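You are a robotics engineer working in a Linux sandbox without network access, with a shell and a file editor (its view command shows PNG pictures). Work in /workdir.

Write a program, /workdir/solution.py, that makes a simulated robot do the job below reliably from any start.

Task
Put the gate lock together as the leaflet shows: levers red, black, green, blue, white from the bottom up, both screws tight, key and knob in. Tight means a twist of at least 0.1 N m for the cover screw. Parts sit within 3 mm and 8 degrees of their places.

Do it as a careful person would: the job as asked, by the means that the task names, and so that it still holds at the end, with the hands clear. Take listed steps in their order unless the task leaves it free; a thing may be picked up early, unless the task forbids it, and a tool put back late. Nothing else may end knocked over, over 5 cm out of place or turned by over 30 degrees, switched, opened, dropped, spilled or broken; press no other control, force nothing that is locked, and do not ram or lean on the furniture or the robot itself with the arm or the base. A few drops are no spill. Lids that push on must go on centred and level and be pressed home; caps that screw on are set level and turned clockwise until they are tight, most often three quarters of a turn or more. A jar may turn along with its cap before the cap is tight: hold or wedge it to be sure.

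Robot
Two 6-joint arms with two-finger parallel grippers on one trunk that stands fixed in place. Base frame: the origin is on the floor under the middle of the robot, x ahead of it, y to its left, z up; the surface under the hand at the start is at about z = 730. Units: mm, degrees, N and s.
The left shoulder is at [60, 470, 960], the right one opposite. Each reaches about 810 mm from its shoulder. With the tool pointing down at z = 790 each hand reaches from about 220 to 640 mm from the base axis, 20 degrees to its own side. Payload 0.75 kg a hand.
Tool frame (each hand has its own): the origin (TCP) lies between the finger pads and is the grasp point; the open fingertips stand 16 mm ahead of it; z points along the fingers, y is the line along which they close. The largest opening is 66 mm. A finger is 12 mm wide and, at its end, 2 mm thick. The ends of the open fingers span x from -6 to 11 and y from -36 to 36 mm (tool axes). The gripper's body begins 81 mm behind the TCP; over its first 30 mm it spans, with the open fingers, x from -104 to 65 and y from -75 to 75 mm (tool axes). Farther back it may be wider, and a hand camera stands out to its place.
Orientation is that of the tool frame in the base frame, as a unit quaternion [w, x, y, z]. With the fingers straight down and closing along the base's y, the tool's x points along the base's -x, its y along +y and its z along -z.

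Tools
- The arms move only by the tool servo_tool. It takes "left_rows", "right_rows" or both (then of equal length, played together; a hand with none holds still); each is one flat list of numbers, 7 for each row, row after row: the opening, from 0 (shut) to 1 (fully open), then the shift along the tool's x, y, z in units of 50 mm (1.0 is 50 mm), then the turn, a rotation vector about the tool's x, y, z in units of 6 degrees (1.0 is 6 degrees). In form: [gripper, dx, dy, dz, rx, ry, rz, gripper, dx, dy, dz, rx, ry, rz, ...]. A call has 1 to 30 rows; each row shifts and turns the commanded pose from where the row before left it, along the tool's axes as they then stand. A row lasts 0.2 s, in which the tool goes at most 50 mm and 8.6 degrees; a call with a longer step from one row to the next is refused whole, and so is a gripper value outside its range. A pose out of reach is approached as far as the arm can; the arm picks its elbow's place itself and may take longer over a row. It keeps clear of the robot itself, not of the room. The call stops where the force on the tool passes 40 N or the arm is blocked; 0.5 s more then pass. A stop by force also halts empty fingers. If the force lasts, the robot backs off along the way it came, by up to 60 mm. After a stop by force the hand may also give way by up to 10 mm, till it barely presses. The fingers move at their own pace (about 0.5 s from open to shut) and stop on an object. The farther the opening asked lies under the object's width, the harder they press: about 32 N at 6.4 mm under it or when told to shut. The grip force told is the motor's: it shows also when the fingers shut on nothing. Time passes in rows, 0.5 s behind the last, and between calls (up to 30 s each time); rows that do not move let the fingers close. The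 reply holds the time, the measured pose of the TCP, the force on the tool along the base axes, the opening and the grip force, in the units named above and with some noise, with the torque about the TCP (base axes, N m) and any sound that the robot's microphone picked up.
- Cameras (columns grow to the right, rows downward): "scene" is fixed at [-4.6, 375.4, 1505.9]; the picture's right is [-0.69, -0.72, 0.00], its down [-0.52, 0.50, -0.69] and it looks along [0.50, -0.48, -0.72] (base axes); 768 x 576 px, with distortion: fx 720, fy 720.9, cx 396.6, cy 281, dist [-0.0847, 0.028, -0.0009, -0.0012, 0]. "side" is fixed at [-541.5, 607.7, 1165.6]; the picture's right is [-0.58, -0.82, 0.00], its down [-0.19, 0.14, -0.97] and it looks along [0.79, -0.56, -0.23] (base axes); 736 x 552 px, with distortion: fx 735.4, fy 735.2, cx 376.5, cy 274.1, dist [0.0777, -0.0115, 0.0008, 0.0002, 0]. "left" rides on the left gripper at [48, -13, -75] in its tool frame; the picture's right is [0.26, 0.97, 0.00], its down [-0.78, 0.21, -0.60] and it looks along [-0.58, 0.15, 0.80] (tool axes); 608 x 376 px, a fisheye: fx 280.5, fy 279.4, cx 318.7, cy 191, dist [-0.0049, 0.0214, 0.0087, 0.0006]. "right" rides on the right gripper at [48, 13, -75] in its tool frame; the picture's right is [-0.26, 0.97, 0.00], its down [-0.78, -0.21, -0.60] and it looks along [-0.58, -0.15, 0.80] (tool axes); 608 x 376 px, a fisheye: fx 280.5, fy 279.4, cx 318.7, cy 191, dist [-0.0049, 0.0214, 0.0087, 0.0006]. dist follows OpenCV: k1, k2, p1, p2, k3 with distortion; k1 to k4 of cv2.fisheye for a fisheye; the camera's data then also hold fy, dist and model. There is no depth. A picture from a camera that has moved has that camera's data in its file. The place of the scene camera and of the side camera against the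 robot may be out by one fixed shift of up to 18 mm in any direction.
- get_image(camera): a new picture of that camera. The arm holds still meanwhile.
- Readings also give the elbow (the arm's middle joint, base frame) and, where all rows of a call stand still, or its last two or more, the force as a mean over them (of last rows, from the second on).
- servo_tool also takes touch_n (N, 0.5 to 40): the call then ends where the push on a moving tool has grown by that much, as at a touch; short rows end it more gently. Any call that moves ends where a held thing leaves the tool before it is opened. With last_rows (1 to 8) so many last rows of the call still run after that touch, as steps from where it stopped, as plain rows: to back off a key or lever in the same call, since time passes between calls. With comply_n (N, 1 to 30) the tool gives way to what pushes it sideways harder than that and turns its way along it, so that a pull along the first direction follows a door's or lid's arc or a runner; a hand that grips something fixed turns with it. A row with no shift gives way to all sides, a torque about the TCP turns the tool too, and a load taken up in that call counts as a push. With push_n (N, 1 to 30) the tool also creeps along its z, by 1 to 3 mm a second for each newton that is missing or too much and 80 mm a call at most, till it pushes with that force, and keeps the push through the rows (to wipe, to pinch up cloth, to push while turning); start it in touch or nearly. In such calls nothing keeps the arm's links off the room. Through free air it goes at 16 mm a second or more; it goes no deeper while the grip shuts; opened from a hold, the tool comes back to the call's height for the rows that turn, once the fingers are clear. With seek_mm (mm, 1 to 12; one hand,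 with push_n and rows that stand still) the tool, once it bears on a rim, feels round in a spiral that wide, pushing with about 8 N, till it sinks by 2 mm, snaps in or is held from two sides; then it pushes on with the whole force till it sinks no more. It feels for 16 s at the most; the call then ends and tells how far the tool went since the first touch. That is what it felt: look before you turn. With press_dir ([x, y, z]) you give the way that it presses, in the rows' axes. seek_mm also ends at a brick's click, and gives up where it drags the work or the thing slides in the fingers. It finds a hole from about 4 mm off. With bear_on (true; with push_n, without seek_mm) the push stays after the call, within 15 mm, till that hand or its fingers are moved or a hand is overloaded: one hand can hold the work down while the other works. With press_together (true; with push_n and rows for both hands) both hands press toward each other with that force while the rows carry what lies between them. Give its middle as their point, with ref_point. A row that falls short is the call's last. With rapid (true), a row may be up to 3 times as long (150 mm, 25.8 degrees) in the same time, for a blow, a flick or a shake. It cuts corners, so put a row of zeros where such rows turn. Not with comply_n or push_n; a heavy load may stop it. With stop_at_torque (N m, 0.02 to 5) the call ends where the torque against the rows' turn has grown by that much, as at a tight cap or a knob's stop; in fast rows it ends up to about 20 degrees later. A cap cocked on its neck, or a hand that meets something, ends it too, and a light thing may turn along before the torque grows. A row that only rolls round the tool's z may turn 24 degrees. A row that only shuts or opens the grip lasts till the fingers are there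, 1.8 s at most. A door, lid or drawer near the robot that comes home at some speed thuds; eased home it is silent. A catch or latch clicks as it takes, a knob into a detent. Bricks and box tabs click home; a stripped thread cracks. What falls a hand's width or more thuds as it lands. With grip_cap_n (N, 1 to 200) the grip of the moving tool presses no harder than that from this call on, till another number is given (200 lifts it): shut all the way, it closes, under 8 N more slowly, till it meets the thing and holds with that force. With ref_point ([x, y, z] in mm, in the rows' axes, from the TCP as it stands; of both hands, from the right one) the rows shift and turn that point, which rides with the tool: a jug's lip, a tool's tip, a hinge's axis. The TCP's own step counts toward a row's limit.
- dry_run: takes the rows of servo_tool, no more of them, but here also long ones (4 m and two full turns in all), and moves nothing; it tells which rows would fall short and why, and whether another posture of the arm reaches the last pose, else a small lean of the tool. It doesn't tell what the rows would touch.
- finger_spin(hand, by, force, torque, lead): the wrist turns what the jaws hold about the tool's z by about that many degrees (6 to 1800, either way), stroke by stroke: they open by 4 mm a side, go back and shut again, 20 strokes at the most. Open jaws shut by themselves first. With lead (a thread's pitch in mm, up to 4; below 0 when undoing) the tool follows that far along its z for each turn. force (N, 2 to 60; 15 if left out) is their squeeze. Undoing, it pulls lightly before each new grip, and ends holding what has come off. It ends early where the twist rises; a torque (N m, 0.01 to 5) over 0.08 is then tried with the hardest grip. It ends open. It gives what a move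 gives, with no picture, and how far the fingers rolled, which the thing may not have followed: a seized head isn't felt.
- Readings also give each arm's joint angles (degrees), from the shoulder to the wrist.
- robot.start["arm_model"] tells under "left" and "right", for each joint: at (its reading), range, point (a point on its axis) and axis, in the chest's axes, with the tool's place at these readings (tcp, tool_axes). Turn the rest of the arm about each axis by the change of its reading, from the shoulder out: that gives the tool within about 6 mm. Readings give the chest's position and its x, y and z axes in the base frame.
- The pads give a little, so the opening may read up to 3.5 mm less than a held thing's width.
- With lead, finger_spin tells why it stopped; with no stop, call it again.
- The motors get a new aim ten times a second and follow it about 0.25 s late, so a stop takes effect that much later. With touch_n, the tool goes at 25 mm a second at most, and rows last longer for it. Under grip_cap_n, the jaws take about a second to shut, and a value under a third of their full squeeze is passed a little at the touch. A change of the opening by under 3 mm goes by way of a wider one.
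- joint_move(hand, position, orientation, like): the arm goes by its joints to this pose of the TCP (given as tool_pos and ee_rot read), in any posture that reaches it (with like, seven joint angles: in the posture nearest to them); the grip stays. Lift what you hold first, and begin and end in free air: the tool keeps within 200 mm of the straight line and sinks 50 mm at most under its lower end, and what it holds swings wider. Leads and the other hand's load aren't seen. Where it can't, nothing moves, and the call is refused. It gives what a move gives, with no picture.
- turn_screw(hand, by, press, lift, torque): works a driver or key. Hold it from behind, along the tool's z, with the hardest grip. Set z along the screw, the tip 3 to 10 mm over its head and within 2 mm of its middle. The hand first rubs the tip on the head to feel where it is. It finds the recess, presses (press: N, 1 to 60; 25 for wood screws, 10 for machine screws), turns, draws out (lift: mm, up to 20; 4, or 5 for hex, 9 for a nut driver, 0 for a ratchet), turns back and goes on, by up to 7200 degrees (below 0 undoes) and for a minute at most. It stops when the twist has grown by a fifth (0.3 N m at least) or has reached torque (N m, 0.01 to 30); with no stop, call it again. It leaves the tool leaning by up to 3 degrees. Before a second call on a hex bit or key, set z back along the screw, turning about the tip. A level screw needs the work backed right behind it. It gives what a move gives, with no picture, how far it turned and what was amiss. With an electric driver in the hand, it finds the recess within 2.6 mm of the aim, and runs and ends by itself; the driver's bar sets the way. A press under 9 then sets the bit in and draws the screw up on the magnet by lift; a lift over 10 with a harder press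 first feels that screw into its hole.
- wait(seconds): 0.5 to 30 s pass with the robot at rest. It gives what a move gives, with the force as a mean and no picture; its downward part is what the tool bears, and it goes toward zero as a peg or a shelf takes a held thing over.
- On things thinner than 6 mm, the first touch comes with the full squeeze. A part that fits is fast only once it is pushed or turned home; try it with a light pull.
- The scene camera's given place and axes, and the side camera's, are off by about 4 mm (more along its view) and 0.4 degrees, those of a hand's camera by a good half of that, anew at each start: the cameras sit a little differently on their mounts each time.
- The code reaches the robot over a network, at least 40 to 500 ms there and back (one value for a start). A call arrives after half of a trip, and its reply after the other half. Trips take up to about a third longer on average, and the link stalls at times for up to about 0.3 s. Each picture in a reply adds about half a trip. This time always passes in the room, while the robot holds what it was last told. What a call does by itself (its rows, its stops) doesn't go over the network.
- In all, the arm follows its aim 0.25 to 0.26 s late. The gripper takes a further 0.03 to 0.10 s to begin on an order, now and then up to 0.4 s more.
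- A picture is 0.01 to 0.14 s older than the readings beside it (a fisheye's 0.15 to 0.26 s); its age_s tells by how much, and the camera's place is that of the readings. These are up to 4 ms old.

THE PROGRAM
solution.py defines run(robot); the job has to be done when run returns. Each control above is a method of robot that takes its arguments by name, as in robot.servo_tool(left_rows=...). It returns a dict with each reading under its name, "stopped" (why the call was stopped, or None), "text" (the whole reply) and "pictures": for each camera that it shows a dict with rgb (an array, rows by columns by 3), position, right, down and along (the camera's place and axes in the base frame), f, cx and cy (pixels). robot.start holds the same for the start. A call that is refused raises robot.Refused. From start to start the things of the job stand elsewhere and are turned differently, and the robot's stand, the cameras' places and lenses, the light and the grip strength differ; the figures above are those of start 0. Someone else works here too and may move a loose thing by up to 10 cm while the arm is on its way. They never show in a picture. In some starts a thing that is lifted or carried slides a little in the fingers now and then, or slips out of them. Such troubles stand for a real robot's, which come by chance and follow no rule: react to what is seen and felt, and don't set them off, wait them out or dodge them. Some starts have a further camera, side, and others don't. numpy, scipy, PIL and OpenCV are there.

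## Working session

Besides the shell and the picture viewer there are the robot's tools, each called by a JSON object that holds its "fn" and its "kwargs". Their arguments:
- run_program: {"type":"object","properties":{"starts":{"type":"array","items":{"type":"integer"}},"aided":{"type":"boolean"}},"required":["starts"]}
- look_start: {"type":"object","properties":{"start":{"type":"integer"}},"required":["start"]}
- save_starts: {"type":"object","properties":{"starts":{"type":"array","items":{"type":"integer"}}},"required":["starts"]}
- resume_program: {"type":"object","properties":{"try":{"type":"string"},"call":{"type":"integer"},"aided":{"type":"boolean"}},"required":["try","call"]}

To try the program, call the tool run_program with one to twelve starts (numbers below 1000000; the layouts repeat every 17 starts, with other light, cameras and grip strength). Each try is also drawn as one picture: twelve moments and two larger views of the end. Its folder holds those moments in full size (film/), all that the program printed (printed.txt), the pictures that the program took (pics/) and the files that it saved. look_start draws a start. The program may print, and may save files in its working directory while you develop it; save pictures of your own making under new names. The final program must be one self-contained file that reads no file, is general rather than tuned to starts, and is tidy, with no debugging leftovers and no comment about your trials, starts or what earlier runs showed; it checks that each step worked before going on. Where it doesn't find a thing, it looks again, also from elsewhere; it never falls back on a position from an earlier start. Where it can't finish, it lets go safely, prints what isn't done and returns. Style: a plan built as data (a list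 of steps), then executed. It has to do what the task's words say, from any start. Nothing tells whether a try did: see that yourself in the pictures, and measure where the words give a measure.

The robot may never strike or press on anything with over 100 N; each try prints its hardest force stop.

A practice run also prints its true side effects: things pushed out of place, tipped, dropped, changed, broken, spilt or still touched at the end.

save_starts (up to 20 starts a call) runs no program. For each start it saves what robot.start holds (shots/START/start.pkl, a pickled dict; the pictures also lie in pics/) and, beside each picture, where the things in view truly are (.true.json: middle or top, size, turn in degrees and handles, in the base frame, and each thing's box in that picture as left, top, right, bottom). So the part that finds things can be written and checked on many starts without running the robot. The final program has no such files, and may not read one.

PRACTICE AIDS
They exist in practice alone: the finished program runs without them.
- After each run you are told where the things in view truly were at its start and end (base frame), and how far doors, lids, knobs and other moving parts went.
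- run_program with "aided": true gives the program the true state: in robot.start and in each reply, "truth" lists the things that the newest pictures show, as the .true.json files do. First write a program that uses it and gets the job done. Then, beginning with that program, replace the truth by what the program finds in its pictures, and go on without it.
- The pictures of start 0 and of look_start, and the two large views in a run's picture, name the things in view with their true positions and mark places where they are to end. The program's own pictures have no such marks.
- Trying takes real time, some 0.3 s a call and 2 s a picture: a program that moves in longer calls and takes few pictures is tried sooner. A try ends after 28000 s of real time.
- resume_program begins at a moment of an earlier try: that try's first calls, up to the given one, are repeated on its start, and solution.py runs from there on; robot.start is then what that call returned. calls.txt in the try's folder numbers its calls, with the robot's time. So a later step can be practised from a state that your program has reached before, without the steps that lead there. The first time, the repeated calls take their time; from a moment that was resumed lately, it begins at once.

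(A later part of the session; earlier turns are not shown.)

```bash
cd /workdir; ls; wc -l src/*; cat src/10_geometry* src/20_shapes* src/25_models*
```

```text
build.py
dev
m1.png
m2.png
pics
runs
shots
solution.py
src
start0
  154 src/10_geometry.py
  131 src/20_shapes.py
   95 src/25_models.py
  207 src/30_vision.py
  249 src/50_arm.py
   72 src/55_calibration.py
  123 src/60_parts.py
  173 src/65_finding.py
  156 src/70_scene.py
  168 src/75_routes.py
  237 src/80_skills.py
  280 src/90_plan.py
 2045 total
"""Put the gate lock together with two arms, guided by the hand cameras.

Every thing is a small solid model that is found by its colours and then fitted to the edges in a
picture. The same fits calibrate the arms. Poses are 4x4 matrices, in mm and degrees.
"""
import functools
import itertools
import math
import time
from dataclasses import dataclass, field, replace

import cv2
import numpy as np
from scipy.spatial.transform import Rotation

TABLE = 730.0


# ---------------------------------------------------------------- geometry

def frame(rotation=None, position=(0, 0, 0)):
    pose = np.eye(4)
    pose[:3, 3] = position
    if rotation is not None:
        pose[:3, :3] = rotation
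    return pose


def shift(x=0, y=0, z=0):
    return frame(None, (x, y, z))


def turn(axis, degrees):
    i, j = {"x": (1, 2), "y": (2, 0), "z": (0, 1)}[axis]
    c, s = math.cos(math.radians(degrees)), math.sin(math.radians(degrees))
    pose = np.eye(4)
    pose[i, i], pose[i, j], pose[j, i], pose[j, j] = c, -s, s, c
    return pose


def inv(pose):
    return frame(pose[:3, :3].T, -pose[:3, :3].T @ pose[:3, 3])


def apply(pose, points):
    return np.asarray(points, float) @ pose[:3, :3].T + pose[:3, 3]


def twist(x):
    """The pose for a shift and a rotation vector."""
    return frame(cv2.Rodrigues(np.radians(x[3:]))[0], x[:3])


def untwist(pose):
    return np.r_[pose[:3, 3], np.degrees(Rotation.from_matrix(pose[:3, :3]).as_rotvec())]


def adjoint(pose):
    """Carries small twists from the pose's own axes into those that it is given in."""
    rotation = pose[:3, :3]
    matrix = np.zeros((6, 6))
    matrix[:3, :3] = matrix[3:, 3:] = rotation
    matrix[:3, 3:] = np.radians(np.cross(pose[:3, 3], rotation.T).T)
    return matrix


def unit(vectors):
    return vectors / (np.linalg.norm(vectors, axis=-1, keepdims=True) + 1e-12)


def angle(a, b):
    return math.degrees(math.acos(np.clip(a @ b, -1, 1)))


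def heading(pose):
    return math.degrees(math.atan2(pose[1, 0], pose[0, 0]))


def level(pose, height):
    return shift(*pose[:2, 3], height) @ turn("z", heading(pose))


def raised(pose, by):
    return shift(z=by) @ pose


def swung(pose, point, degrees):
    """Turned about the upright axis through a point."""
    return shift(*point) @ turn("z", degrees) @ shift(*-point) @ pose


def rescale(value, low, high):
    """0 at low, 1 at high, clipped."""
    return np.clip((value - low) / (high - low), 0, 1)


UP = np.array([0.0, 0.0, 1.0])
DOWN = turn("y", 180)


# ---------------------------------------------------------------- kinematics

SHOULDERS = {"left": (60, 470, 960), "right": (60, -470, 960)}
UPPER_ARM, FOREARM, HAND, ELBOW_OFFSET = 305.9, 300.0, 199.8, 11.3
JOINT_LOW = np.array([-170, -100, 24, -115, 10, -170])
JOINT_HIGH = np.array([170, 70, 140, 115, 121, 170])
JOINT_AXES = (2, 1, 1, 2, 1, 2)
JOINT_SIGNS = {"left": (-1, 1, 1, -1, 1, -1), "right": (1, 1, 1, 1, 1, 1)}


def joint_frames(hand, q):
    """The frames of the six joints, then that of the tool."""
    links = (turn("z", q[0]), turn("y", q[1] + ELBOW_OFFSET),
             shift(z=UPPER_ARM) @ turn("y", q[2] - ELBOW_OFFSET), turn("z", q[3]),
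             shift(z=FOREARM) @ turn("y", q[4]), turn("z", q[5]), shift(z=HAND))
    return list(itertools.accumulate(links, np.matmul, initial=shift(*SHOULDERS[hand])))[1:]


def forward(hand, q):
    return joint_frames(hand, q)[-1]


def wrist_reach(hand, pose):
    """The wrist's place as seen from the shoulder."""
    return pose[:3, 3] - HAND * pose[:3, 2] - SHOULDERS[hand]


def bearing(hand, point):
    x, y, _ = point - SHOULDERS[hand]
    return math.degrees(math.atan2(y, x))


def reach(hand, point):
    return np.linalg.norm((point - SHOULDERS[hand])[:2])


def inverse(hand, pose):
    """Joint angles, elbow up; the arm is stretched toward a pose that lies too far."""
    wrist = wrist_reach(hand, pose)
    d = np.clip(np.linalg.norm(wrist), 50, UPPER_ARM + FOREARM - 1.7)
    base = math.degrees(math.atan2(wrist[1], wrist[0]))
    lean = angle(unit(wrist), UP)
    upper = lean - math.degrees(math.acos((UPPER_ARM**2 + d * d - FOREARM**2) / (2 * UPPER_ARM * d)))
    lower = lean + math.degrees(math.acos((FOREARM**2 + d * d - UPPER_ARM**2) / (2 * FOREARM * d)))
    m = (turn("z", base) @ turn("y", lower))[:3, :3].T @ pose[:3, :3]
    return np.array([base, upper - ELBOW_OFFSET, lower - upper + ELBOW_OFFSET,
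                     math.degrees(math.atan2(m[1, 2], m[0, 2])), angle(m[:, 2], UP),
                     math.degrees(math.atan2(m[2, 1], -m[2, 0]))])


def joint_margin(hand, pose):
    """How many degrees the nearest joint limit is off; below zero where the pose is out of reach."""
    q = inverse(hand, pose)
    return min(np.min(q - JOINT_LOW), np.min(JOINT_HIGH - q))


# ---------------------------------------------------------------- solid models

def circle(x, y, radius, sides):
    a = np.arange(sides) * 2 * np.pi / sides
    radius *= 1 + (np.pi / sides) ** 2 / 3
    return np.c_[x + radius * np.cos(a), y + radius * np.sin(a)]


def prism(outline, z0, z1):
    return np.array([np.c_[outline, np.full(len(outline), z)] for z in (z0, z1)], float)


def box(x0, x1, y0, y1, z0, z1):
    return prism([(x0, y0), (x1, y0), (x1, y1), (x0, y1)], z0, z1)


def lathe(profile, x=0, y=0, sides=16):
    return np.array([np.c_[circle(x, y, r, sides), np.full(sides, z)] for r, z in profile])


def rod(x, y, radius, z0, z1, sides=16):
    return lathe([(radius, z0), (radius, z1)], x, y, sides)


def area_normal(ring):
    return np.cross(ring - ring[0], np.roll(ring, -1, 0) - ring[0]).sum(0)


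MARKS = ("line", "red", "black", "green", "blue", "white")


class Shape:
    """Pieces, each a stack of rings and a kind: a material, "hole", "pit" or one of the flat MARKS."""

    def __init__(self, pieces, step=2.0):
        self.pieces = pieces
        lines, faces = [], []
        for rings, kind in pieces:
            if area_normal(rings[0]) @ (rings[-1] - rings[0]).mean(0) < 0:
                rings = rings[:, ::-1]
            lines += self._lines(rings, kind)
            faces += self._faces(rings, kind)
        self.triangles, self.normals, self.signs = map(np.array, zip(*faces))
        start, end, first, second, marked = map(np.array, zip(*lines))
        lengths = np.linalg.norm(end - start, axis=1)
        counts = np.maximum(1, np.round(lengths / step)).astype(int)
        line = np.repeat(np.arange(len(counts)), counts)
        along = np.concatenate([(np.arange(n) + 0.5) / n for n in counts])
        self.points = start[line] + (end - start)[line] * along[:, None]
        self.tangents = unit(end - start)[line]
        self.lengths = (lengths / counts)[line]
        self.sides = first[line], second[line]
        self.sharp = (((first * second).sum(1) < 0.8) | marked)[line]
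        solids = [rings for rings, kind in pieces if kind not in ("hole", "pit", *MARKS)]
        self.corners = np.concatenate([rings.reshape(-1, 3) for rings in solids])
        self.middle = (self.corners.min(0) + self.corners.max(0)) / 2
        self.radius = np.linalg.norm(self.corners - self.middle, axis=1).max()
        self.blocks = np.array([self._block(rings) for rings in solids])

    @staticmethod
    def _normals(rings, kind):
        """Outward normals of the bottom cap, the side faces and the top cap."""
        following = np.roll(rings, -1, 1)
        sides = unit(np.cross(following[1:] - rings[:-1], rings[1:] - following[:-1]))
        top, bottom = unit(area_normal(rings[-1])), -unit(area_normal(rings[0]))
        return top if kind == "pit" else bottom, -sides if kind in ("hole", "pit") else sides, top

    def _lines(self, rings, kind):
        bottom, sides, top = self._normals(rings, kind)
        levels, n = rings.shape[:2]
        if kind in MARKS:
            return [(rings[-1, j - 1], rings[-1, j], top, top, True) for j in range(n)]
        normals = np.concatenate([np.tile(bottom, (1, n, 1)), sides, np.tile(top, (1, n, 1))])
        return ([(rings[i, j], rings[i, (j + 1) % n], normals[i, j], normals[i + 1, j], False)
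                 for i in range(levels) for j in range(n)]
                + [(rings[i, j], rings[i + 1, j], sides[i, j - 1], sides[i, j], False)
                   for i in range(levels - 1) for j in range(n)])

    def _faces(self, rings, kind):
        """Triangles with a sign: the caps of holes and pits cancel the faces that they lie in."""
        if kind in MARKS:
            return []
        bottom, sides, top = self._normals(rings, kind)
        levels, n = rings.shape[:2]
        faces = []
        for i, j in itertools.product(range(levels - 1), range(n)):
            a, b, c, d = rings[i, j], rings[i, (j + 1) % n], rings[i + 1, (j + 1) % n], rings[i + 1, j]
            faces += [((a, b, c), sides[i, j], 1), ((a, c, d), sides[i, j], 1)]
        for ring, normal, cut in ((rings[0], bottom, kind == "hole"), (rings[-1], top, kind in ("hole", "pit"))):
            areas = np.cross(ring[1:-1] - ring[0], ring[2:] - ring[0]) @ top
            faces += [((ring[0], ring[j], ring[j + 1]), normal, np.sign(area) * (-1 if cut else 1))
                      for j, area in enumerate(areas, 1) if abs(area) > 1e-6]
        return faces

    @staticmethod
    def _block(rings):
        """The room that a piece takes as seen from above: middle, half size, radius of its corners, and top."""
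        low, high = rings.min((0, 1)), rings.max((0, 1))
        half = (high - low)[:2] / 2
        round_piece = abs(half[0] - half[1]) < 0.01 and rings.shape[1] > 8
        return np.r_[low[:2] + half, half, half[0] * round_piece, high[2]]

    def hits(self, eye, points):
        """Which faces, of those that are turned to the eye, lie between it and each point."""
        facing = np.flatnonzero(((eye - self.triangles[:, 0]) * self.normals).sum(1) > 0)
        corners = self.triangles[facing] - eye
        planes = np.cross(corners, np.roll(corners, -1, 1))
        volume = (planes[:, 0] * corners[:, 2]).sum(1)
        planes = (planes * np.sign(volume)[:, None, None]).astype(np.float32)
        rays = (points - eye - 0.7 * unit(points - eye) + (3e-4, 6e-4, 1e-4)).astype(np.float32)
        a, b, c = (rays @ planes[:, k].T for k in range(3))
        return facing, (a > 0) & (b > 0) & (c > 0) & (a + b + c > np.abs(volume).astype(np.float32))

    def hides(self, eye, points):
        facing, crossed = self.hits(eye, points)
        return crossed @ self.signs[facing].astype(np.float32) > 0.5

    def seen_edges(self, eye):
        view = unit(eye - self.points)
        a, b = ((view * normals).sum(1) for normals in self.sides)
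        index = np.flatnonzero(np.where(self.sharp, (a > 0.03) | (b > 0.03), a * b < 0))
        return index[~self.hides(eye, self.points[index] + 0.15 * (self.sides[0] + self.sides[1])[index])]

    def distance(self, points):
        """Rough distance of each point from the solid and the room under it, below zero inside."""
        rounding, dz = self.blocks[:, 4], points[:, 2:] - self.blocks[:, 5]
        dx, dy = (np.abs(points[:, [k]] - self.blocks[:, k]) - self.blocks[:, k + 2] + rounding for k in (0, 1))
        flat = np.hypot(np.maximum(dx, 0), np.maximum(dy, 0)) + np.minimum(np.maximum(dx, dy), 0) - rounding
        return (np.hypot(np.maximum(flat, 0), np.maximum(dz, 0)) + np.minimum(np.maximum(flat, dz), 0)).min(1)


# The origin of each model lies in its bottom face. The case's x points to the end with the gaps.

CASE = Shape([
    (box(-85, 85, -60, -56, 0, 29), "dark"), (box(-85, 85, 56, 60, 0, 29), "dark"),
    (box(-85, -81, -56, 56, 0, 29), "dark"), (box(-81, 85, -56, 56, 0, 4), "dark"),
    (box(81, 85, -56, -16, 4, 29), "dark"), (box(81, 85, 12, 35, 4, 29), "dark"),
    (box(81, 85, 54.6, 56, 4, 29), "dark"),
    (rod(-68, 43, 7.6, 4, 29), "dark"), (rod(-68, 43, 2.6, 12, 29, 12), "pit"),
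    (rod(66, -43, 7.6, 4, 29), "dark"), (rod(66, -43, 2.6, 12, 29, 12), "pit"),
    (lathe([(3.9, 4), (3.9, 35), (2.7, 37)], -40, -2), "dark"), (rod(2, -36, 1.9, 4, 27, 12), "dark"),
    (lathe([(3, 4), (3, 34.5), (1.8, 36.5)], 66, 23, 12), "dark"),
    (rod(-18, 32, 13.6, 4, 8.2, 24), "dark"), (rod(-18, 32, 10.4, 4, 8.2, 24), "pit"),
    (box(-48, -44.7, 24.4, 55.5, 4, 14), "dark"), (box(10.5, 30, 41.7, 44.8, 4, 14), "dark")], 2.5)

BOLT = Shape([
    (box(22, 78, -12.7, 12.7, 0, 24.5), "steel"), (box(-78, 22, -11.8, 11.8, 0, 3.5), "steel"),
    (box(-75, -47.4, -5, 5, 0, 3.5), "hole"), (box(-20.8, -15.2, -2.8, 2.8, 3.5, 23.5), "steel")])

LATCH = Shape([
    (prism([(30, 0), (72, 0), (72, 4), (57.6, 23.5), (30, 23.5)], -8.75, 8.75)[..., [0, 2, 1]], "steel"),
    (box(-72, 30, 2, 9.4, 0, 11), "steel"), (box(-72, -64.5, -21.4, 2, 0, 17), "steel")])

RING = Shape([(rod(0, 0, 9.2, 0, 9, 20), "brass"), (rod(0, 0, 2.75, 0, 9, 12), "hole")], 1.0)

FOLLOWER = Shape([
    (rod(0, 0, 10.2, 0, 24.5, 24), "brass"), (box(-4.3, 4.3, -4.3, 4.3, 0, 24.5), "hole"),
    (box(-16.2, -8.4, -10.5, 10.5, 6.2, 16.3), "brass")], 1.2)

KEYHOLE = np.r_[np.roll(circle(2, -36.3, 6.1, 12), 2, 0)[:-1], [(-1.1, -54.5), (5.1, -54.5)]]
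COVER = Shape([
    (box(-85, 85, -60, 60, 0, 2.6), "dark"), (lathe([(16, 2.6), (16, 9.3), (13.1, 12.7)], -18, 32, 24), "brass"),
    (rod(-18, 32, 6.05, 0, 12.7), "hole"), (prism(KEYHOLE, 0, 2.6), "hole"),
    (rod(-68, 43, 3.4, 0, 2.6, 12), "hole"), (rod(66, -43, 3.4, 0, 2.6, 12), "hole"),
    (rod(-40, -2, 4.55, 0, 2.6, 12), "hole"), (rod(66, 23, 3.7, 0, 2.6, 12), "hole")])

SCREW = Shape([
    (lathe([(1.9, 0), (2.75, 1), (2.75, 20)], sides=12), "steel"),
    (lathe([(5.4, 20), (5.4, 22), (5.05, 23), (4.3, 23.7), (3, 24)]), "steel")], 0.8)

KEY = Shape([
    (rod(0, 68, 17.85, -2.9, 2.9, 24)[..., [2, 0, 1]], "steel"),
    (rod(0, 68, 13.2, -2.9, 2.9, 24)[..., [2, 0, 1]], "hole"),
    (rod(0, 0, 4.7, 0, 52.3), "steel"), (box(-1.75, 1.75, -16.2, -4.1, 0.8, 15), "steel")], 1.5)

KNOB = Shape([
    (box(-4, 4, -4, 4, 0, 31), "steel"), (rod(0, 0, 10.8, 31, 37, 20), "brass"), (rod(0, 0, 8, 37, 44), "brass"),
    (lathe([(11, 44), (17, 47), (20.9, 51), (23, 57), (22.2, 62), (19, 68), (10, 71.5), (2, 72.5)], sides=24), "brass")],
    1.5)

KEY_BLOCK = Shape([(box(-100, 100, -27, 27, 0, 30), "wood")], 3)
KEY_IN_BLOCK = shift(-50, 0, 6)


def lever(colour, belly, gate):
    """The origin lies in the pivot hole; the belly and the gate in the window differ by colour."""
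    low, high = gate - 3.6, gate + 3.6
    body = [(-11, -15), (22.3, -15), (34.1, -15 - belly), (50.1, -15 - belly), (61.5, -15), (66, -15), (66, 15),
            (-11, 15)]
    window = [(30.1, -11.6), (38, -11.6), (38, low), (48.1, low), (48.1, -11.6), (56, -11.6), (56, 5.7),
              (48.1, 5.7), (48.1, high), (38, high), (38, 5.7), (30.1, 5.7)]
    top = 3.6
    return Shape([(prism(body, 0, top), "brass"), (rod(0, 0, 4.6, 0, top), "hole"), (prism(window, 0, top), "hole"),
                  (box(8.1, 25.9, -15, 15, top, top + 0.05), colour)], 1.5)


def finger_pieces(side, grow=0.0):
    """One finger, its tip on the tool's middle plane: a wedge, a knuckle and a base."""
    g = grow
    wedge = np.array([[(22.8 + g, 7.3 - g, -57), (23.3 + g, 32.8 + g, -57), (-21.6 - g, 32.8 + g, -57),
                       (-27.6 - g, 7.3 - g, -57)],
                      [(8.8 + g, -g, 16 + g), (8.8 + g, 1.5 + g, 16 + g), (-1.2 - g, 1.5 + g, 16 + g),
                       (-1.2 - g, -g, 16 + g)]])
    knuckle = rod(18.8, -49.9, 8.8 + g, 7.3 - g, 25.7 + g, 20)[..., [0, 2, 1]]
    window = np.array([[(2.5, 1.75 + y, -1.6), (11, 6.1 + y, -45), (-13.3, 6.1 + y, -45)] for y in (0.01, -0.01)])
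    pieces = [(wedge, "dark"), (knuckle, "dark"), (box(-22, 23, 7, 34, -90, -57), "dark"), (window, "line")]
    return [(rings * (1, side, 1), kind) for rings, kind in pieces]


FINGERS = {side: Shape(finger_pieces(side), 1.5) for side in (-1, 1)}
FINGER_SHADOWS = {side: Shape(finger_pieces(side, 1.0)[:3], 50) for side in (-1, 1)}


def finger_shadows(tool, width):
    return [(FINGER_SHADOWS[side], tool @ shift(y=side * width / 2)) for side in (-1, 1)]


def finger_pair(width):
    """The edges of both fingers that stand out well in the hand's own picture."""
    shape = Shape([(rings + (0, side * width / 2, 0), kind) for side in (-1, 1) for rings, kind in finger_pieces(side)],
                  1.5)
    x, z = shape.points[:, 0], shape.points[:, 2]
    shape.lengths = shape.lengths * ((z > -36) | ((z > -50) & (x < -15)) | ((z > -57) & (x > 24)))
    return shape
```

```bash
cd /workdir; cat src/30_vision* src/50_arm*
```

```text
# ---------------------------------------------------------------- pictures and edge fitting

TRUST = 0.15    # the weight of a pixel's length of edge; it is low as the errors along an edge go together


def sample(image, pixels):
    pixels = pixels.astype(np.float32)
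    return cv2.remap(image, pixels[..., 0], pixels[..., 1], cv2.INTER_LINEAR, borderMode=cv2.BORDER_REPLICATE)


class Picture:
    """A fisheye picture from a hand, with the arm's state when it was taken."""

    def __init__(self, arm, data):
        self.arm, self.q, self.width = arm, arm.q.copy(), arm.width
        self.data, self.rgb = data, data["rgb"]
        self.focal, self.centre = np.array([data["f"], data["fy"]]), np.array([data["cx"], data["cy"]])
        self.distortion = data["dist"]
        self.image = cv2.GaussianBlur(np.sqrt(self.rgb.astype(np.float32) + 6) * 16, (0, 0), 0.6)
        self.responses = self.materials = None
        self.update()

    def update(self):
        """Take over the arm's newest calibration."""
        self.tool = self.arm.true_pose(self.q)
        self.pose = self.tool @ self.arm.mount
        self.eye = self.pose[:3, 3]

    def project(self, points):
        local = (points - self.eye) @ self.pose[:3, :3]
        radius = np.hypot(local[..., 0], local[..., 1]) + 1e-9
        theta = np.arctan2(radius, local[..., 2])
        t, (k1, k2, k3, k4) = theta * theta, self.distortion
        scale = theta * (1 + t * (k1 + t * (k2 + t * (k3 + t * k4)))) / radius
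        return local[..., :2] * scale[..., None] * self.focal + self.centre

    def rays(self, pixels):
        flat = (pixels - self.centre) / self.focal
        radius = np.linalg.norm(flat, axis=-1) + 1e-9
        grid = np.linspace(0, 1.4, 60)
        theta = np.interp(radius, grid * np.polyval([*self.distortion[::-1], 1], grid * grid), grid)
        local = np.concatenate([flat * (np.sin(theta) / radius)[..., None], np.cos(theta)[..., None]], -1)
        return local @ self.pose[:3, :3].T

    def inside(self, pixels):
        height, width = self.rgb.shape[:2]
        u, v = pixels[..., 0], pixels[..., 1]
        return (u > 3) & (u < width - 4) & (v > 3) & (v < height - 4) & (np.hypot(u - width / 2, v - height / 2) < 295)

    def fingers(self):
        return finger_shadows(self.tool, self.width)

    def hidden(self, points, solids):
        """Which points lie behind one of the (shape, pose) pairs."""
        covered = np.zeros(len(points), bool)
        for shape, pose in solids:
            eye, local = apply(inv(pose), self.eye), apply(inv(pose), points)
            rays, middle = unit(local - eye), shape.middle - eye
            near = ~covered & (np.linalg.norm(np.cross(rays, middle), axis=1) < shape.radius)
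            if near.any():
                covered[near] = shape.hides(eye, local[near])
        return covered

    def outline(self, shape, pose, solids):
        """The visible edge points of a shape: in space, in the picture, their normals and their weights."""
        index = shape.seen_edges(apply(inv(pose), self.eye))
        index = index[(shape.lengths[index] > 0) & self.inside(self.project(apply(pose, shape.points[index])))]
        index = index[~self.hidden(apply(pose, shape.points[index]), solids)]
        points = apply(pose, shape.points[index])
        pixels = self.project(points)
        along = (self.project(points + 0.1 * shape.tangents[index] @ pose[:3, :3].T) - pixels) * 10
        weights = np.minimum(np.linalg.norm(along, axis=1) * shape.lengths[index], 4)
        return points, pixels, unit(along)[:, ::-1] * (1, -1), weights

    def gradients(self, points, pivot):
        """How the points move in the picture with a twist about the pivot: n x 2 x 6."""
        pixels = self.project(points)
        moves = np.stack([(self.project(points + 0.01 * axis) - pixels) * 100 for axis in pivot[:3, :3].T], -1)
        return np.concatenate([moves, np.radians(np.cross(apply(inv(pivot), points)[:, None], moves))], -1)

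    def nearest_edges(self, pixels, normals, reach):
        """For each point, how far along its normal the likeliest edge lies, and how clear it is."""
        steps = np.arange(-reach - 1.5, reach + 1.51, 0.5)
        lines = pixels[:, None] + normals[:, None] * steps[:, None]
        along = normals[:, None, ::-1] * (1, -1)
        profile = sum(sample(self.image, lines + k * along) for k in (-1, 0, 1)) / 3
        slope = np.linalg.norm(profile[:, 2:] - profile[:, :-2], axis=2) / math.sqrt(3)
        before, here, after, steps = slope[:, :-2], slope[:, 1:-1], slope[:, 2:], steps[2:-2]
        peak = (here >= after) & (here > before) & (here > 1.25)
        best = (peak * (here / (here + 5)) ** 2 * np.exp(-0.5 * (steps / (0.6 * reach)) ** 2)).argmax(1)
        at = np.arange(len(pixels)), best
        a, b, c = before[at], here[at], after[at]
        return steps[best] + 0.5 * np.clip(0.5 * (a - c) / (a - 2 * b + c - 1e-6), -1, 1), peak[at] * b * b / (b * b + 6)

    def edge_response(self, level):
        """Edge strength (0 to 255) in twelve directions, spread widely (level 0) to not at all (level 2)."""
        if self.responses is None:
            gx, gy = (cv2.Sobel(self.image, cv2.CV_32F, *d, scale=1 / 8) for d in ((1, 0), (0, 1)))
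            mean = np.full((1, 3), 1 / 3)
            cos, sin = cv2.transform(gx * gx - gy * gy, mean), cv2.transform(2 * gx * gy, mean)
            size = cv2.magnitude(cos, sin) + 1e-6
            maps = [(255 * np.maximum(cos * math.cos(a) + sin * math.sin(a), 0) ** 2 / (size * (size + 9))).astype(np.uint8)
                    for a in np.arange(12) * np.pi / 6]
            self.responses = [np.stack([cv2.GaussianBlur(cv2.dilate(m, np.ones((r + 1, r + 1))), (0, 0), 0.5 + r / 2)
                                        for m in maps]) for r in (4, 2, 0)]
        return self.responses[level]


@dataclass
class Fit:
    pose: np.ndarray
    score: float = 0.0              # share of the model's visible edges that the pictures bear out
    support: float = 0.0            # their length in pixels
    information: np.ndarray = None  # about the shape's own axes


@dataclass
class Guess:
    """A shape at a pose that may be off by sigma (mm, degrees) in the pivot's axes."""
    shape: Shape
    pose: np.ndarray
    pivot: np.ndarray
    sigma: tuple
    solids: list = field(default_factory=list)
    behind_fingers: bool = True

    def moved(self, x):
        return self.pivot @ twist(x) @ inv(self.pivot) @ self.pose

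    def outline(self, picture, x):
        solids = self.solids + (picture.fingers() if self.behind_fingers else [])
        return picture.outline(self.shape, self.moved(x), solids)

    def refine(self, pictures, x=np.zeros(6), reaches=(4, 3, 2, 2)):
        """Pull the model's edges onto the nearest ones in the pictures."""
        prior = np.diag(1 / np.array(self.sigma, float) ** 2)
        for reach in reaches:
            rows = []
            for picture in pictures:
                points, pixels, normals, lengths = self.outline(picture, x)
                if len(points) >= 8:
                    pivot = frame(self.pivot[:3, :3], apply(self.pivot, x[:3]))
                    slopes = np.einsum("nk,nkj->nj", normals, picture.gradients(points, pivot))
                    rows.append((slopes, lengths, *picture.nearest_edges(pixels, normals, reach)))
            if not rows:
                return Fit(self.pose)
            slopes, lengths, offsets, clarity = map(np.concatenate, zip(*rows))
            step = np.zeros(6)
            for width in (0.7, 0.45, 0.3):
                misfit = (offsets - slopes @ step) / (width * reach)
                weights = TRUST * clarity * lengths * (2 / reach / (1 + misfit**2)) ** 2
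                information = slopes.T @ (slopes * weights[:, None])
                step = np.linalg.solve(information + prior, slopes.T @ (weights * offsets) - prior @ x)
            x = np.r_[x[:3] + step[:3], untwist(twist(step) @ twist(x))[3:]]
        support = clarity * lengths @ np.exp(-0.5 * ((offsets - slopes @ step) / 0.6) ** 2)
        carry = adjoint(inv(pivot) @ self.moved(x))
        return Fit(self.moved(x), support / lengths.sum(), support, carry.T @ information @ carry)

    def search(self, pictures, tries=2000, keep=3):
        """Try many poses around the guess against the edge maps, and refine the best few."""
        random, sigma = np.random.default_rng(0), np.array(self.sigma, float)
        views, metric = [], np.zeros((6, 6))
        for picture in pictures:
            points, pixels, normals, lengths = self.outline(picture, np.zeros(6))
            if len(points) >= 8:
                some = random.permutation(len(points))[:max(60, 160 // len(pictures))]
                moves, normals = picture.gradients(points[some], self.pivot), normals[some]
                direction = np.round(np.arctan2(normals[:, 1], normals[:, 0]) * 12 / np.pi).astype(int) % 12
                views.append((picture, pixels[some] + 0.5, moves, direction, lengths[some] * len(points) / len(some)))
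                slopes = np.einsum("nk,nkj->nj", normals, moves)
                metric += slopes.T @ slopes / len(some)
        if not views:
            return Fit(self.pose)
        metric /= len(views)

        def rate(xs, level):
            total = 0
            for picture, pixels, moves, direction, lengths in views:
                response = picture.edge_response(level)
                u, v = (np.clip(pixels[:, k] + xs @ moves[:, k].T, 0, response.shape[2 - k] - 1).astype(int)
                        for k in (0, 1))
                total = total + response[direction, v, u] @ lengths / 255
            return total / sum(view[4].sum() for view in views) - 0.004 * ((xs / sigma) ** 2).sum(1)

        xs = random.normal(size=(tries, 6)) * sigma
        xs[0] = 0
        xs = xs[np.argsort(-rate(xs, 0))[:40]]
        for level, spread in ((0, 3), (0, 2), (1, 1.5), (1, 1), (2, 0.6)):
            scatter = np.linalg.cholesky(np.linalg.inv(metric * 3 / spread**2 + np.diag(2 / sigma**2)))
            near = xs[:, None] + random.normal(size=(len(xs), 40, 6)) @ scatter.T
            near[:, 0] = xs
            rates = rate(near.reshape(-1, 6), level).reshape(len(xs), -1)
            xs = near[np.arange(len(xs)), rates.argmax(1)][np.argsort(-rates.max(1))]
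        distinct = []
        for x in xs:
            if all((x - other) @ metric @ (x - other) > 2 for other in distinct):
                distinct.append(x)
        return max((self.refine(pictures, x) for x in distinct[:keep]), key=lambda fit: fit.score)

    def search_twice(self, picture, wider, margin=0.03):
        """The fit near the guess, unless a wider search finds a clearly better one; few edges tell less."""
        near = self.search([picture])
        far = replace(self, sigma=np.hypot(self.sigma, wider)).search([picture])
        better = far.score > near.score + margin + 16 / (far.support + 1) and far.support > near.support
        return far if better else near


# ---------------------------------------------------------------- the arms

OPENING = 66.0
FINGERTIP = shift(3.8, 0, 16)      # the middle of the fingers' end edges, in the tool's axes
LIFTING_LIMIT = 1.58        # under a greater load the shoulder can hold and lower, but not lift
STILL = np.array([0.04, 0.03, 0.06, 0.06, 0.03, 0.1])      # smaller turns of the joints aren't attempted
# Unknown errors of an arm: joint zeros, give under load, the hand's seat and the shoulder's place.
ERROR_SIGMA = np.r_[1.5, 1.5, 1.5, 3, 3, 3, 0.01, 0.6, 0.6, 1, 1, 0.01, 0.4, 0.4, 0.4, 0.2, 0.2, 0.2, 2, 2, 3]


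NO_PAYLOAD = 0.0, (0, 0, 0)


def joint_twists(hand, q, payload=NO_PAYLOAD):
    """The twist that a degree of each joint gives (6 x 6, base axes), and the load that each bears.

    The payload is a mass in kg and its place in the tool's axes.
    """
    frames = joint_frames(hand, q)
    axes = np.array([f[:3, k] for f, k in zip(frames, JOINT_AXES)])
    places = np.array([f[:3, 3] for f in frames[:6]])
    masses = ((1, 0.35, places[2]), (3, 0.35, places[4]), (5, 0.8, apply(frames[6], (0, 0, -120))),
              (5, payload[0], apply(frames[6], payload[1])))
    levers = sum(mass * (np.arange(6) <= last)[:, None] * (place - places) for last, mass, place in masses)
    load = (levers[:, 0] * axes[:, 1] - levers[:, 1] * axes[:, 0]) / 600
    return np.r_[np.radians(np.cross(places, axes)).T, axes.T], load


class Lag:
    """A Kalman filter for how far the soft joints trail their aim.

    Its state: each joint's friction and sag, and the twist by which the robot's own aim lies off ours.
    """
    FRICTION = np.array([0.15, 0.21, 0.15, 0.11, 0.18, 0.1])
    LOADED_FRICTION = np.array([0.0, 0.57, 0.45, 0.4, 0.45, 0.0])
    SAG = np.array([0.0, 1.25, 0.7, 1.0, 1.0, 0.0])
    JITTER = np.repeat([0.35, 0.12], 3)

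    def __init__(self, hand):
        self.hand, self.payload = hand, NO_PAYLOAD
        self.state = np.r_[np.ones(6), -self.SAG, np.zeros(6)]
        self.covariance = np.diag(np.repeat([0.15, 0.15, 0], 6) ** 2)

    def terms(self, q, direction):
        twists, load = joint_twists(self.hand, q, self.payload)
        friction = direction * (self.FRICTION + self.LOADED_FRICTION * np.abs(load))
        steady = np.linalg.solve(twists.T @ twists + 1e-3 * np.eye(6), twists.T)
        return np.c_[np.diag(friction), np.diag(load), steady]

    def predict(self, q, direction):
        return np.clip(self.terms(q, direction) @ self.state, -5, 5)

    def take_up(self, payload):
        self.covariance[:12, :12] += np.eye(12) * (0.15 * (payload[0] - self.payload[0])) ** 2
        self.payload = payload

    def lose_aim(self, q):
        """The robot's aim is only known to within the joints' friction."""
        spread = joint_twists(self.hand, q)[0] * (0.15, 0.4, 0.3, 0.1, 0.15, 0.1)
        self.covariance[12:], self.covariance[:, 12:] = 0, 0
        self.covariance[12:, 12:] = spread @ spread.T

    def wander(self, pose, sigma):
        spread = adjoint(pose) * sigma
        self.covariance[12:, 12:] += spread @ spread.T

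    def learn(self, q, direction, lag):
        """From the joints that were meant to move. Returns the twist by which our aim is to be set right."""
        terms, lag = self.terms(q, direction)[direction != 0], lag[direction != 0]
        jitter = terms[:, 12:] @ adjoint(forward(self.hand, q)) * self.JITTER
        spread = self.covariance @ terms.T
        gain = spread @ np.linalg.inv(terms @ spread + jitter @ jitter.T + 0.03**2 * np.eye(len(terms)))
        self.state += gain @ np.clip(lag - terms @ self.state, -3, 3)
        self.covariance -= gain @ spread.T
        self.covariance = (self.covariance + self.covariance.T) / 2
        offset, self.state[12:] = self.state[12:].copy(), 0
        return twist(-offset)


class Arm:
    """One arm. Joint angles are as the readings tell them; poses are true ones, after calibration."""

    def __init__(self, robot, hand):
        self.robot, self.hand = robot, hand
        self.errors = np.zeros(len(ERROR_SIGMA))
        self.read(robot.start)
        self.given_mount = inv(forward(hand, self.q)) @ self.camera_pose(robot.start["pictures"][hand])
        self.mount = self.given_mount
        self.opening, self.held, self.held_width, self.as_gripped = OPENING, None, 0, None
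        self.table_colour = None
        self.lag = Lag(hand)
        self.guess_aim()
        self.first_picture = Picture(self, robot.start["pictures"][hand])

    @staticmethod
    def camera_pose(data):
        axes = Rotation.from_matrix(np.array([data["right"], data["down"], data["along"]]).T)
        return frame(axes.as_matrix(), data["position"])

    def read(self, reply):
        """The joint readings are coarse; the tool's position refines them."""
        q = np.delete(reply[self.hand + "_joint angles"], 2) * JOINT_SIGNS[self.hand]
        pose = forward(self.hand, q)
        slopes = (adjoint(shift(*-pose[:3, 3])) @ joint_twists(self.hand, q)[0])[:3]
        misfit = np.array(reply[self.hand + "_tool_pos"]) - pose[:3, 3]
        self.q = q + slopes.T @ np.linalg.solve(slopes @ slopes.T + 2 * np.eye(3), misfit)
        self.width = reply[self.hand + "_width"]
        self.force = np.array(reply[self.hand + "_force"])
        self.twist = -np.dot(reply[self.hand + "_wrist_torque"], pose[:3, 2])
        self.reply = reply

    def look(self):
        """A picture is older than its readings, so the arm first gets time to come to rest."""
        time.sleep(0.4)
        data = self.robot.get_image(camera=self.hand)["pictures"][self.hand]
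        self.q = inverse(self.hand, self.camera_pose(data) @ inv(self.given_mount))
        return Picture(self, data)

    def true_pose(self, q):
        e = self.errors
        bent = q + e[:6] + e[6:12] * joint_twists(self.hand, q)[1]
        return shift(*e[18:]) @ forward(self.hand, bent) @ twist(e[12:18])

    def error_twists(self, q):
        """The twist of the tool that each of the errors gives, in base axes."""
        twists, load = joint_twists(self.hand, q)
        return np.c_[twists, twists * load, adjoint(self.true_pose(q)), np.eye(6)[:, :3]]

    @property
    def pose(self):
        return self.true_pose(self.q)

    def joints(self, pose):
        e = self.errors
        bent = inverse(self.hand, shift(*-e[18:]) @ pose @ inv(twist(e[12:18])))
        return bent - e[:6] - e[6:12] * joint_twists(self.hand, bent - e[:6])[1]

    def load(self, pose, payload):
        return joint_twists(self.hand, self.joints(pose), payload)[1][1]

    def offset_to(self, pose):
        return pose[:3, 3] - self.pose[:3, 3]

    def aim_for(self, q):
        return q + self.lag.predict(q, self.direction)

    def guess_aim(self):
        """At the start and after a stop the arm has sunk from its aim until friction holds it."""
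        self.direction = np.array([0, 0.9, 0.6, 0, 0, 0])
        self.lag.lose_aim(self.q)
        self.aim = self.aim_for(self.q)

    def row_count(self, start, goal, pace=49):
        step = untwist(inv(forward(self.hand, start)) @ forward(self.hand, goal))
        return step, max(1, math.ceil(max(np.linalg.norm(step[:3]) / pace, np.linalg.norm(step[3:]) / 8.5)))

    def rows_to(self, aim):
        step, count = self.row_count(self.aim, aim)
        if count > 1:
            return [row for part in np.linspace(self.aim, aim, count + 1)[1:] for row in self.rows_to(part)]
        self.aim = aim
        self.lag.wander(forward(self.hand, aim), np.repeat([math.hypot(0.27, np.linalg.norm(step[:3]) / 90), 0.04], 3))
        return [np.r_[step[:3] / 50, step[3:] / 6]]

    def play(self, rows, **options):
        """Returns why the robot stopped, or None."""
        for k in range(0, len(rows), 30):
            flat = [float(value) for row in rows[k:k + 30] for value in (self.opening / OPENING, *row)]
            self.read(self.robot.servo_tool(**{self.hand + "_rows": flat}, **options))
            if self.reply["stopped"]:
                self.guess_aim()
                return self.reply["stopped"]
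        return "the arm didn't follow" if np.abs(self.aim - self.q).max() > 12 else None

    def send(self, aims, rest=0, **options):
        return self.play([row for aim in aims for row in self.rows_to(aim)] + [np.zeros(6)] * rest, **options)

    def roll(self, degrees, pace=24, **options):
        """Turn only the last joint."""
        count = math.ceil(abs(degrees) / pace)
        self.aim = self.aim + np.eye(6)[5] * degrees
        self.lag.wander(self.pose, np.repeat([0.27, 0.04], 3) * math.sqrt(count))
        return self.play([np.eye(6)[5] * degrees / count / 6] * count, **options)

    def follow(self, path, pace=45, rest=0, free=True):
        """Go through joint angles at pace mm a row, taking up each joint's friction where it turns back.

        A move through free air also teaches how the joints lag.
        """
        q, aims, run = self.q, [], np.zeros(6)
        for goal in path:
            change = goal - q
            self.direction = np.sign(change) * (np.abs(change) > STILL)
            run = np.where(run * change > 0, run, 0) + change
            count = self.row_count(q, goal, pace)[1]
            aims += list(np.linspace(self.aim_for(q), self.aim_for(goal), count + 1)[1:])
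            q = goal
        stopped = self.send(aims, rest)
        miss = np.linalg.norm((forward(self.hand, q) - forward(self.hand, self.q))[:3, 3])
        straining = self.direction[1] < 0 and self.load(self.pose, self.lag.payload) > LIFTING_LIMIT - 0.06
        if not stopped and (miss < 1.8 or free and not straining):
            stuck = (run + self.q - q) * self.direction < 0.03
            correction = self.lag.learn(self.q, self.direction, self.aim - self.q + 0.08 * stuck * self.direction)
            self.aim = inverse(self.hand, correction @ forward(self.hand, self.aim))
        return stopped

    def line(self, *poses, **options):
        """Move along straight lines through the poses."""
        path, here = [], self.pose
        for pose in poses:
            step = untwist(inv(here) @ pose)
            count = max(1, math.ceil(np.linalg.norm(step[:3]) / 44))
            path += [self.joints(here @ twist(step * k / count)) for k in range(1, count + 1)]
            here = pose
        return self.follow(path, **options)

    def hold(self, thing, width=0):
        self.held, self.held_width, self.as_gripped = thing, width, thing and thing.local
        self.lag.take_up(NO_PAYLOAD if thing is None else thing.payload(thing.local))

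    def grip(self, opening):
        self.opening = float(np.clip(opening, 0, OPENING))
        return self.send([], rest=1)


class Glide:
    """A way straight down for a point of the tool. A slight tilt fades out on it, so that no joint comes to stick."""
    BRISK = np.array([0.2, 0.3, 0.7, 0.5, 0.7])     # the least turns that the joints follow well
    RATE, TOP = 0.18, 22                            # degrees of tilt for each mm of height, up to this height

    def __init__(self, arm, goal, pivot=FINGERTIP):
        self.arm, self.pivot = arm, pivot[:3, 3]

        def briskness(tilt):
            self.tilt = tilt
            low, high, top = (arm.joints(self.above(goal, height)) for height in (0, 5, self.TOP))
            change = (low - high)[:5] / self.BRISK
            return min(change[1], *np.abs(change)) + min(0, *top - JOINT_LOW, *JOINT_HIGH - top)

        self.tilt = max(circle(0, 0, self.RATE, 16), key=briskness)

    def above(self, goal, height):
        point, tilt = apply(goal, self.pivot), min(height, self.TOP) * self.tilt
        return shift(*point + height * UP) @ twist(np.r_[0, 0, 0, tilt, 0]) @ shift(*-point) @ goal

    def offset(self, goal):
        return apply(goal, self.pivot) - apply(self.arm.pose, self.pivot)
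```

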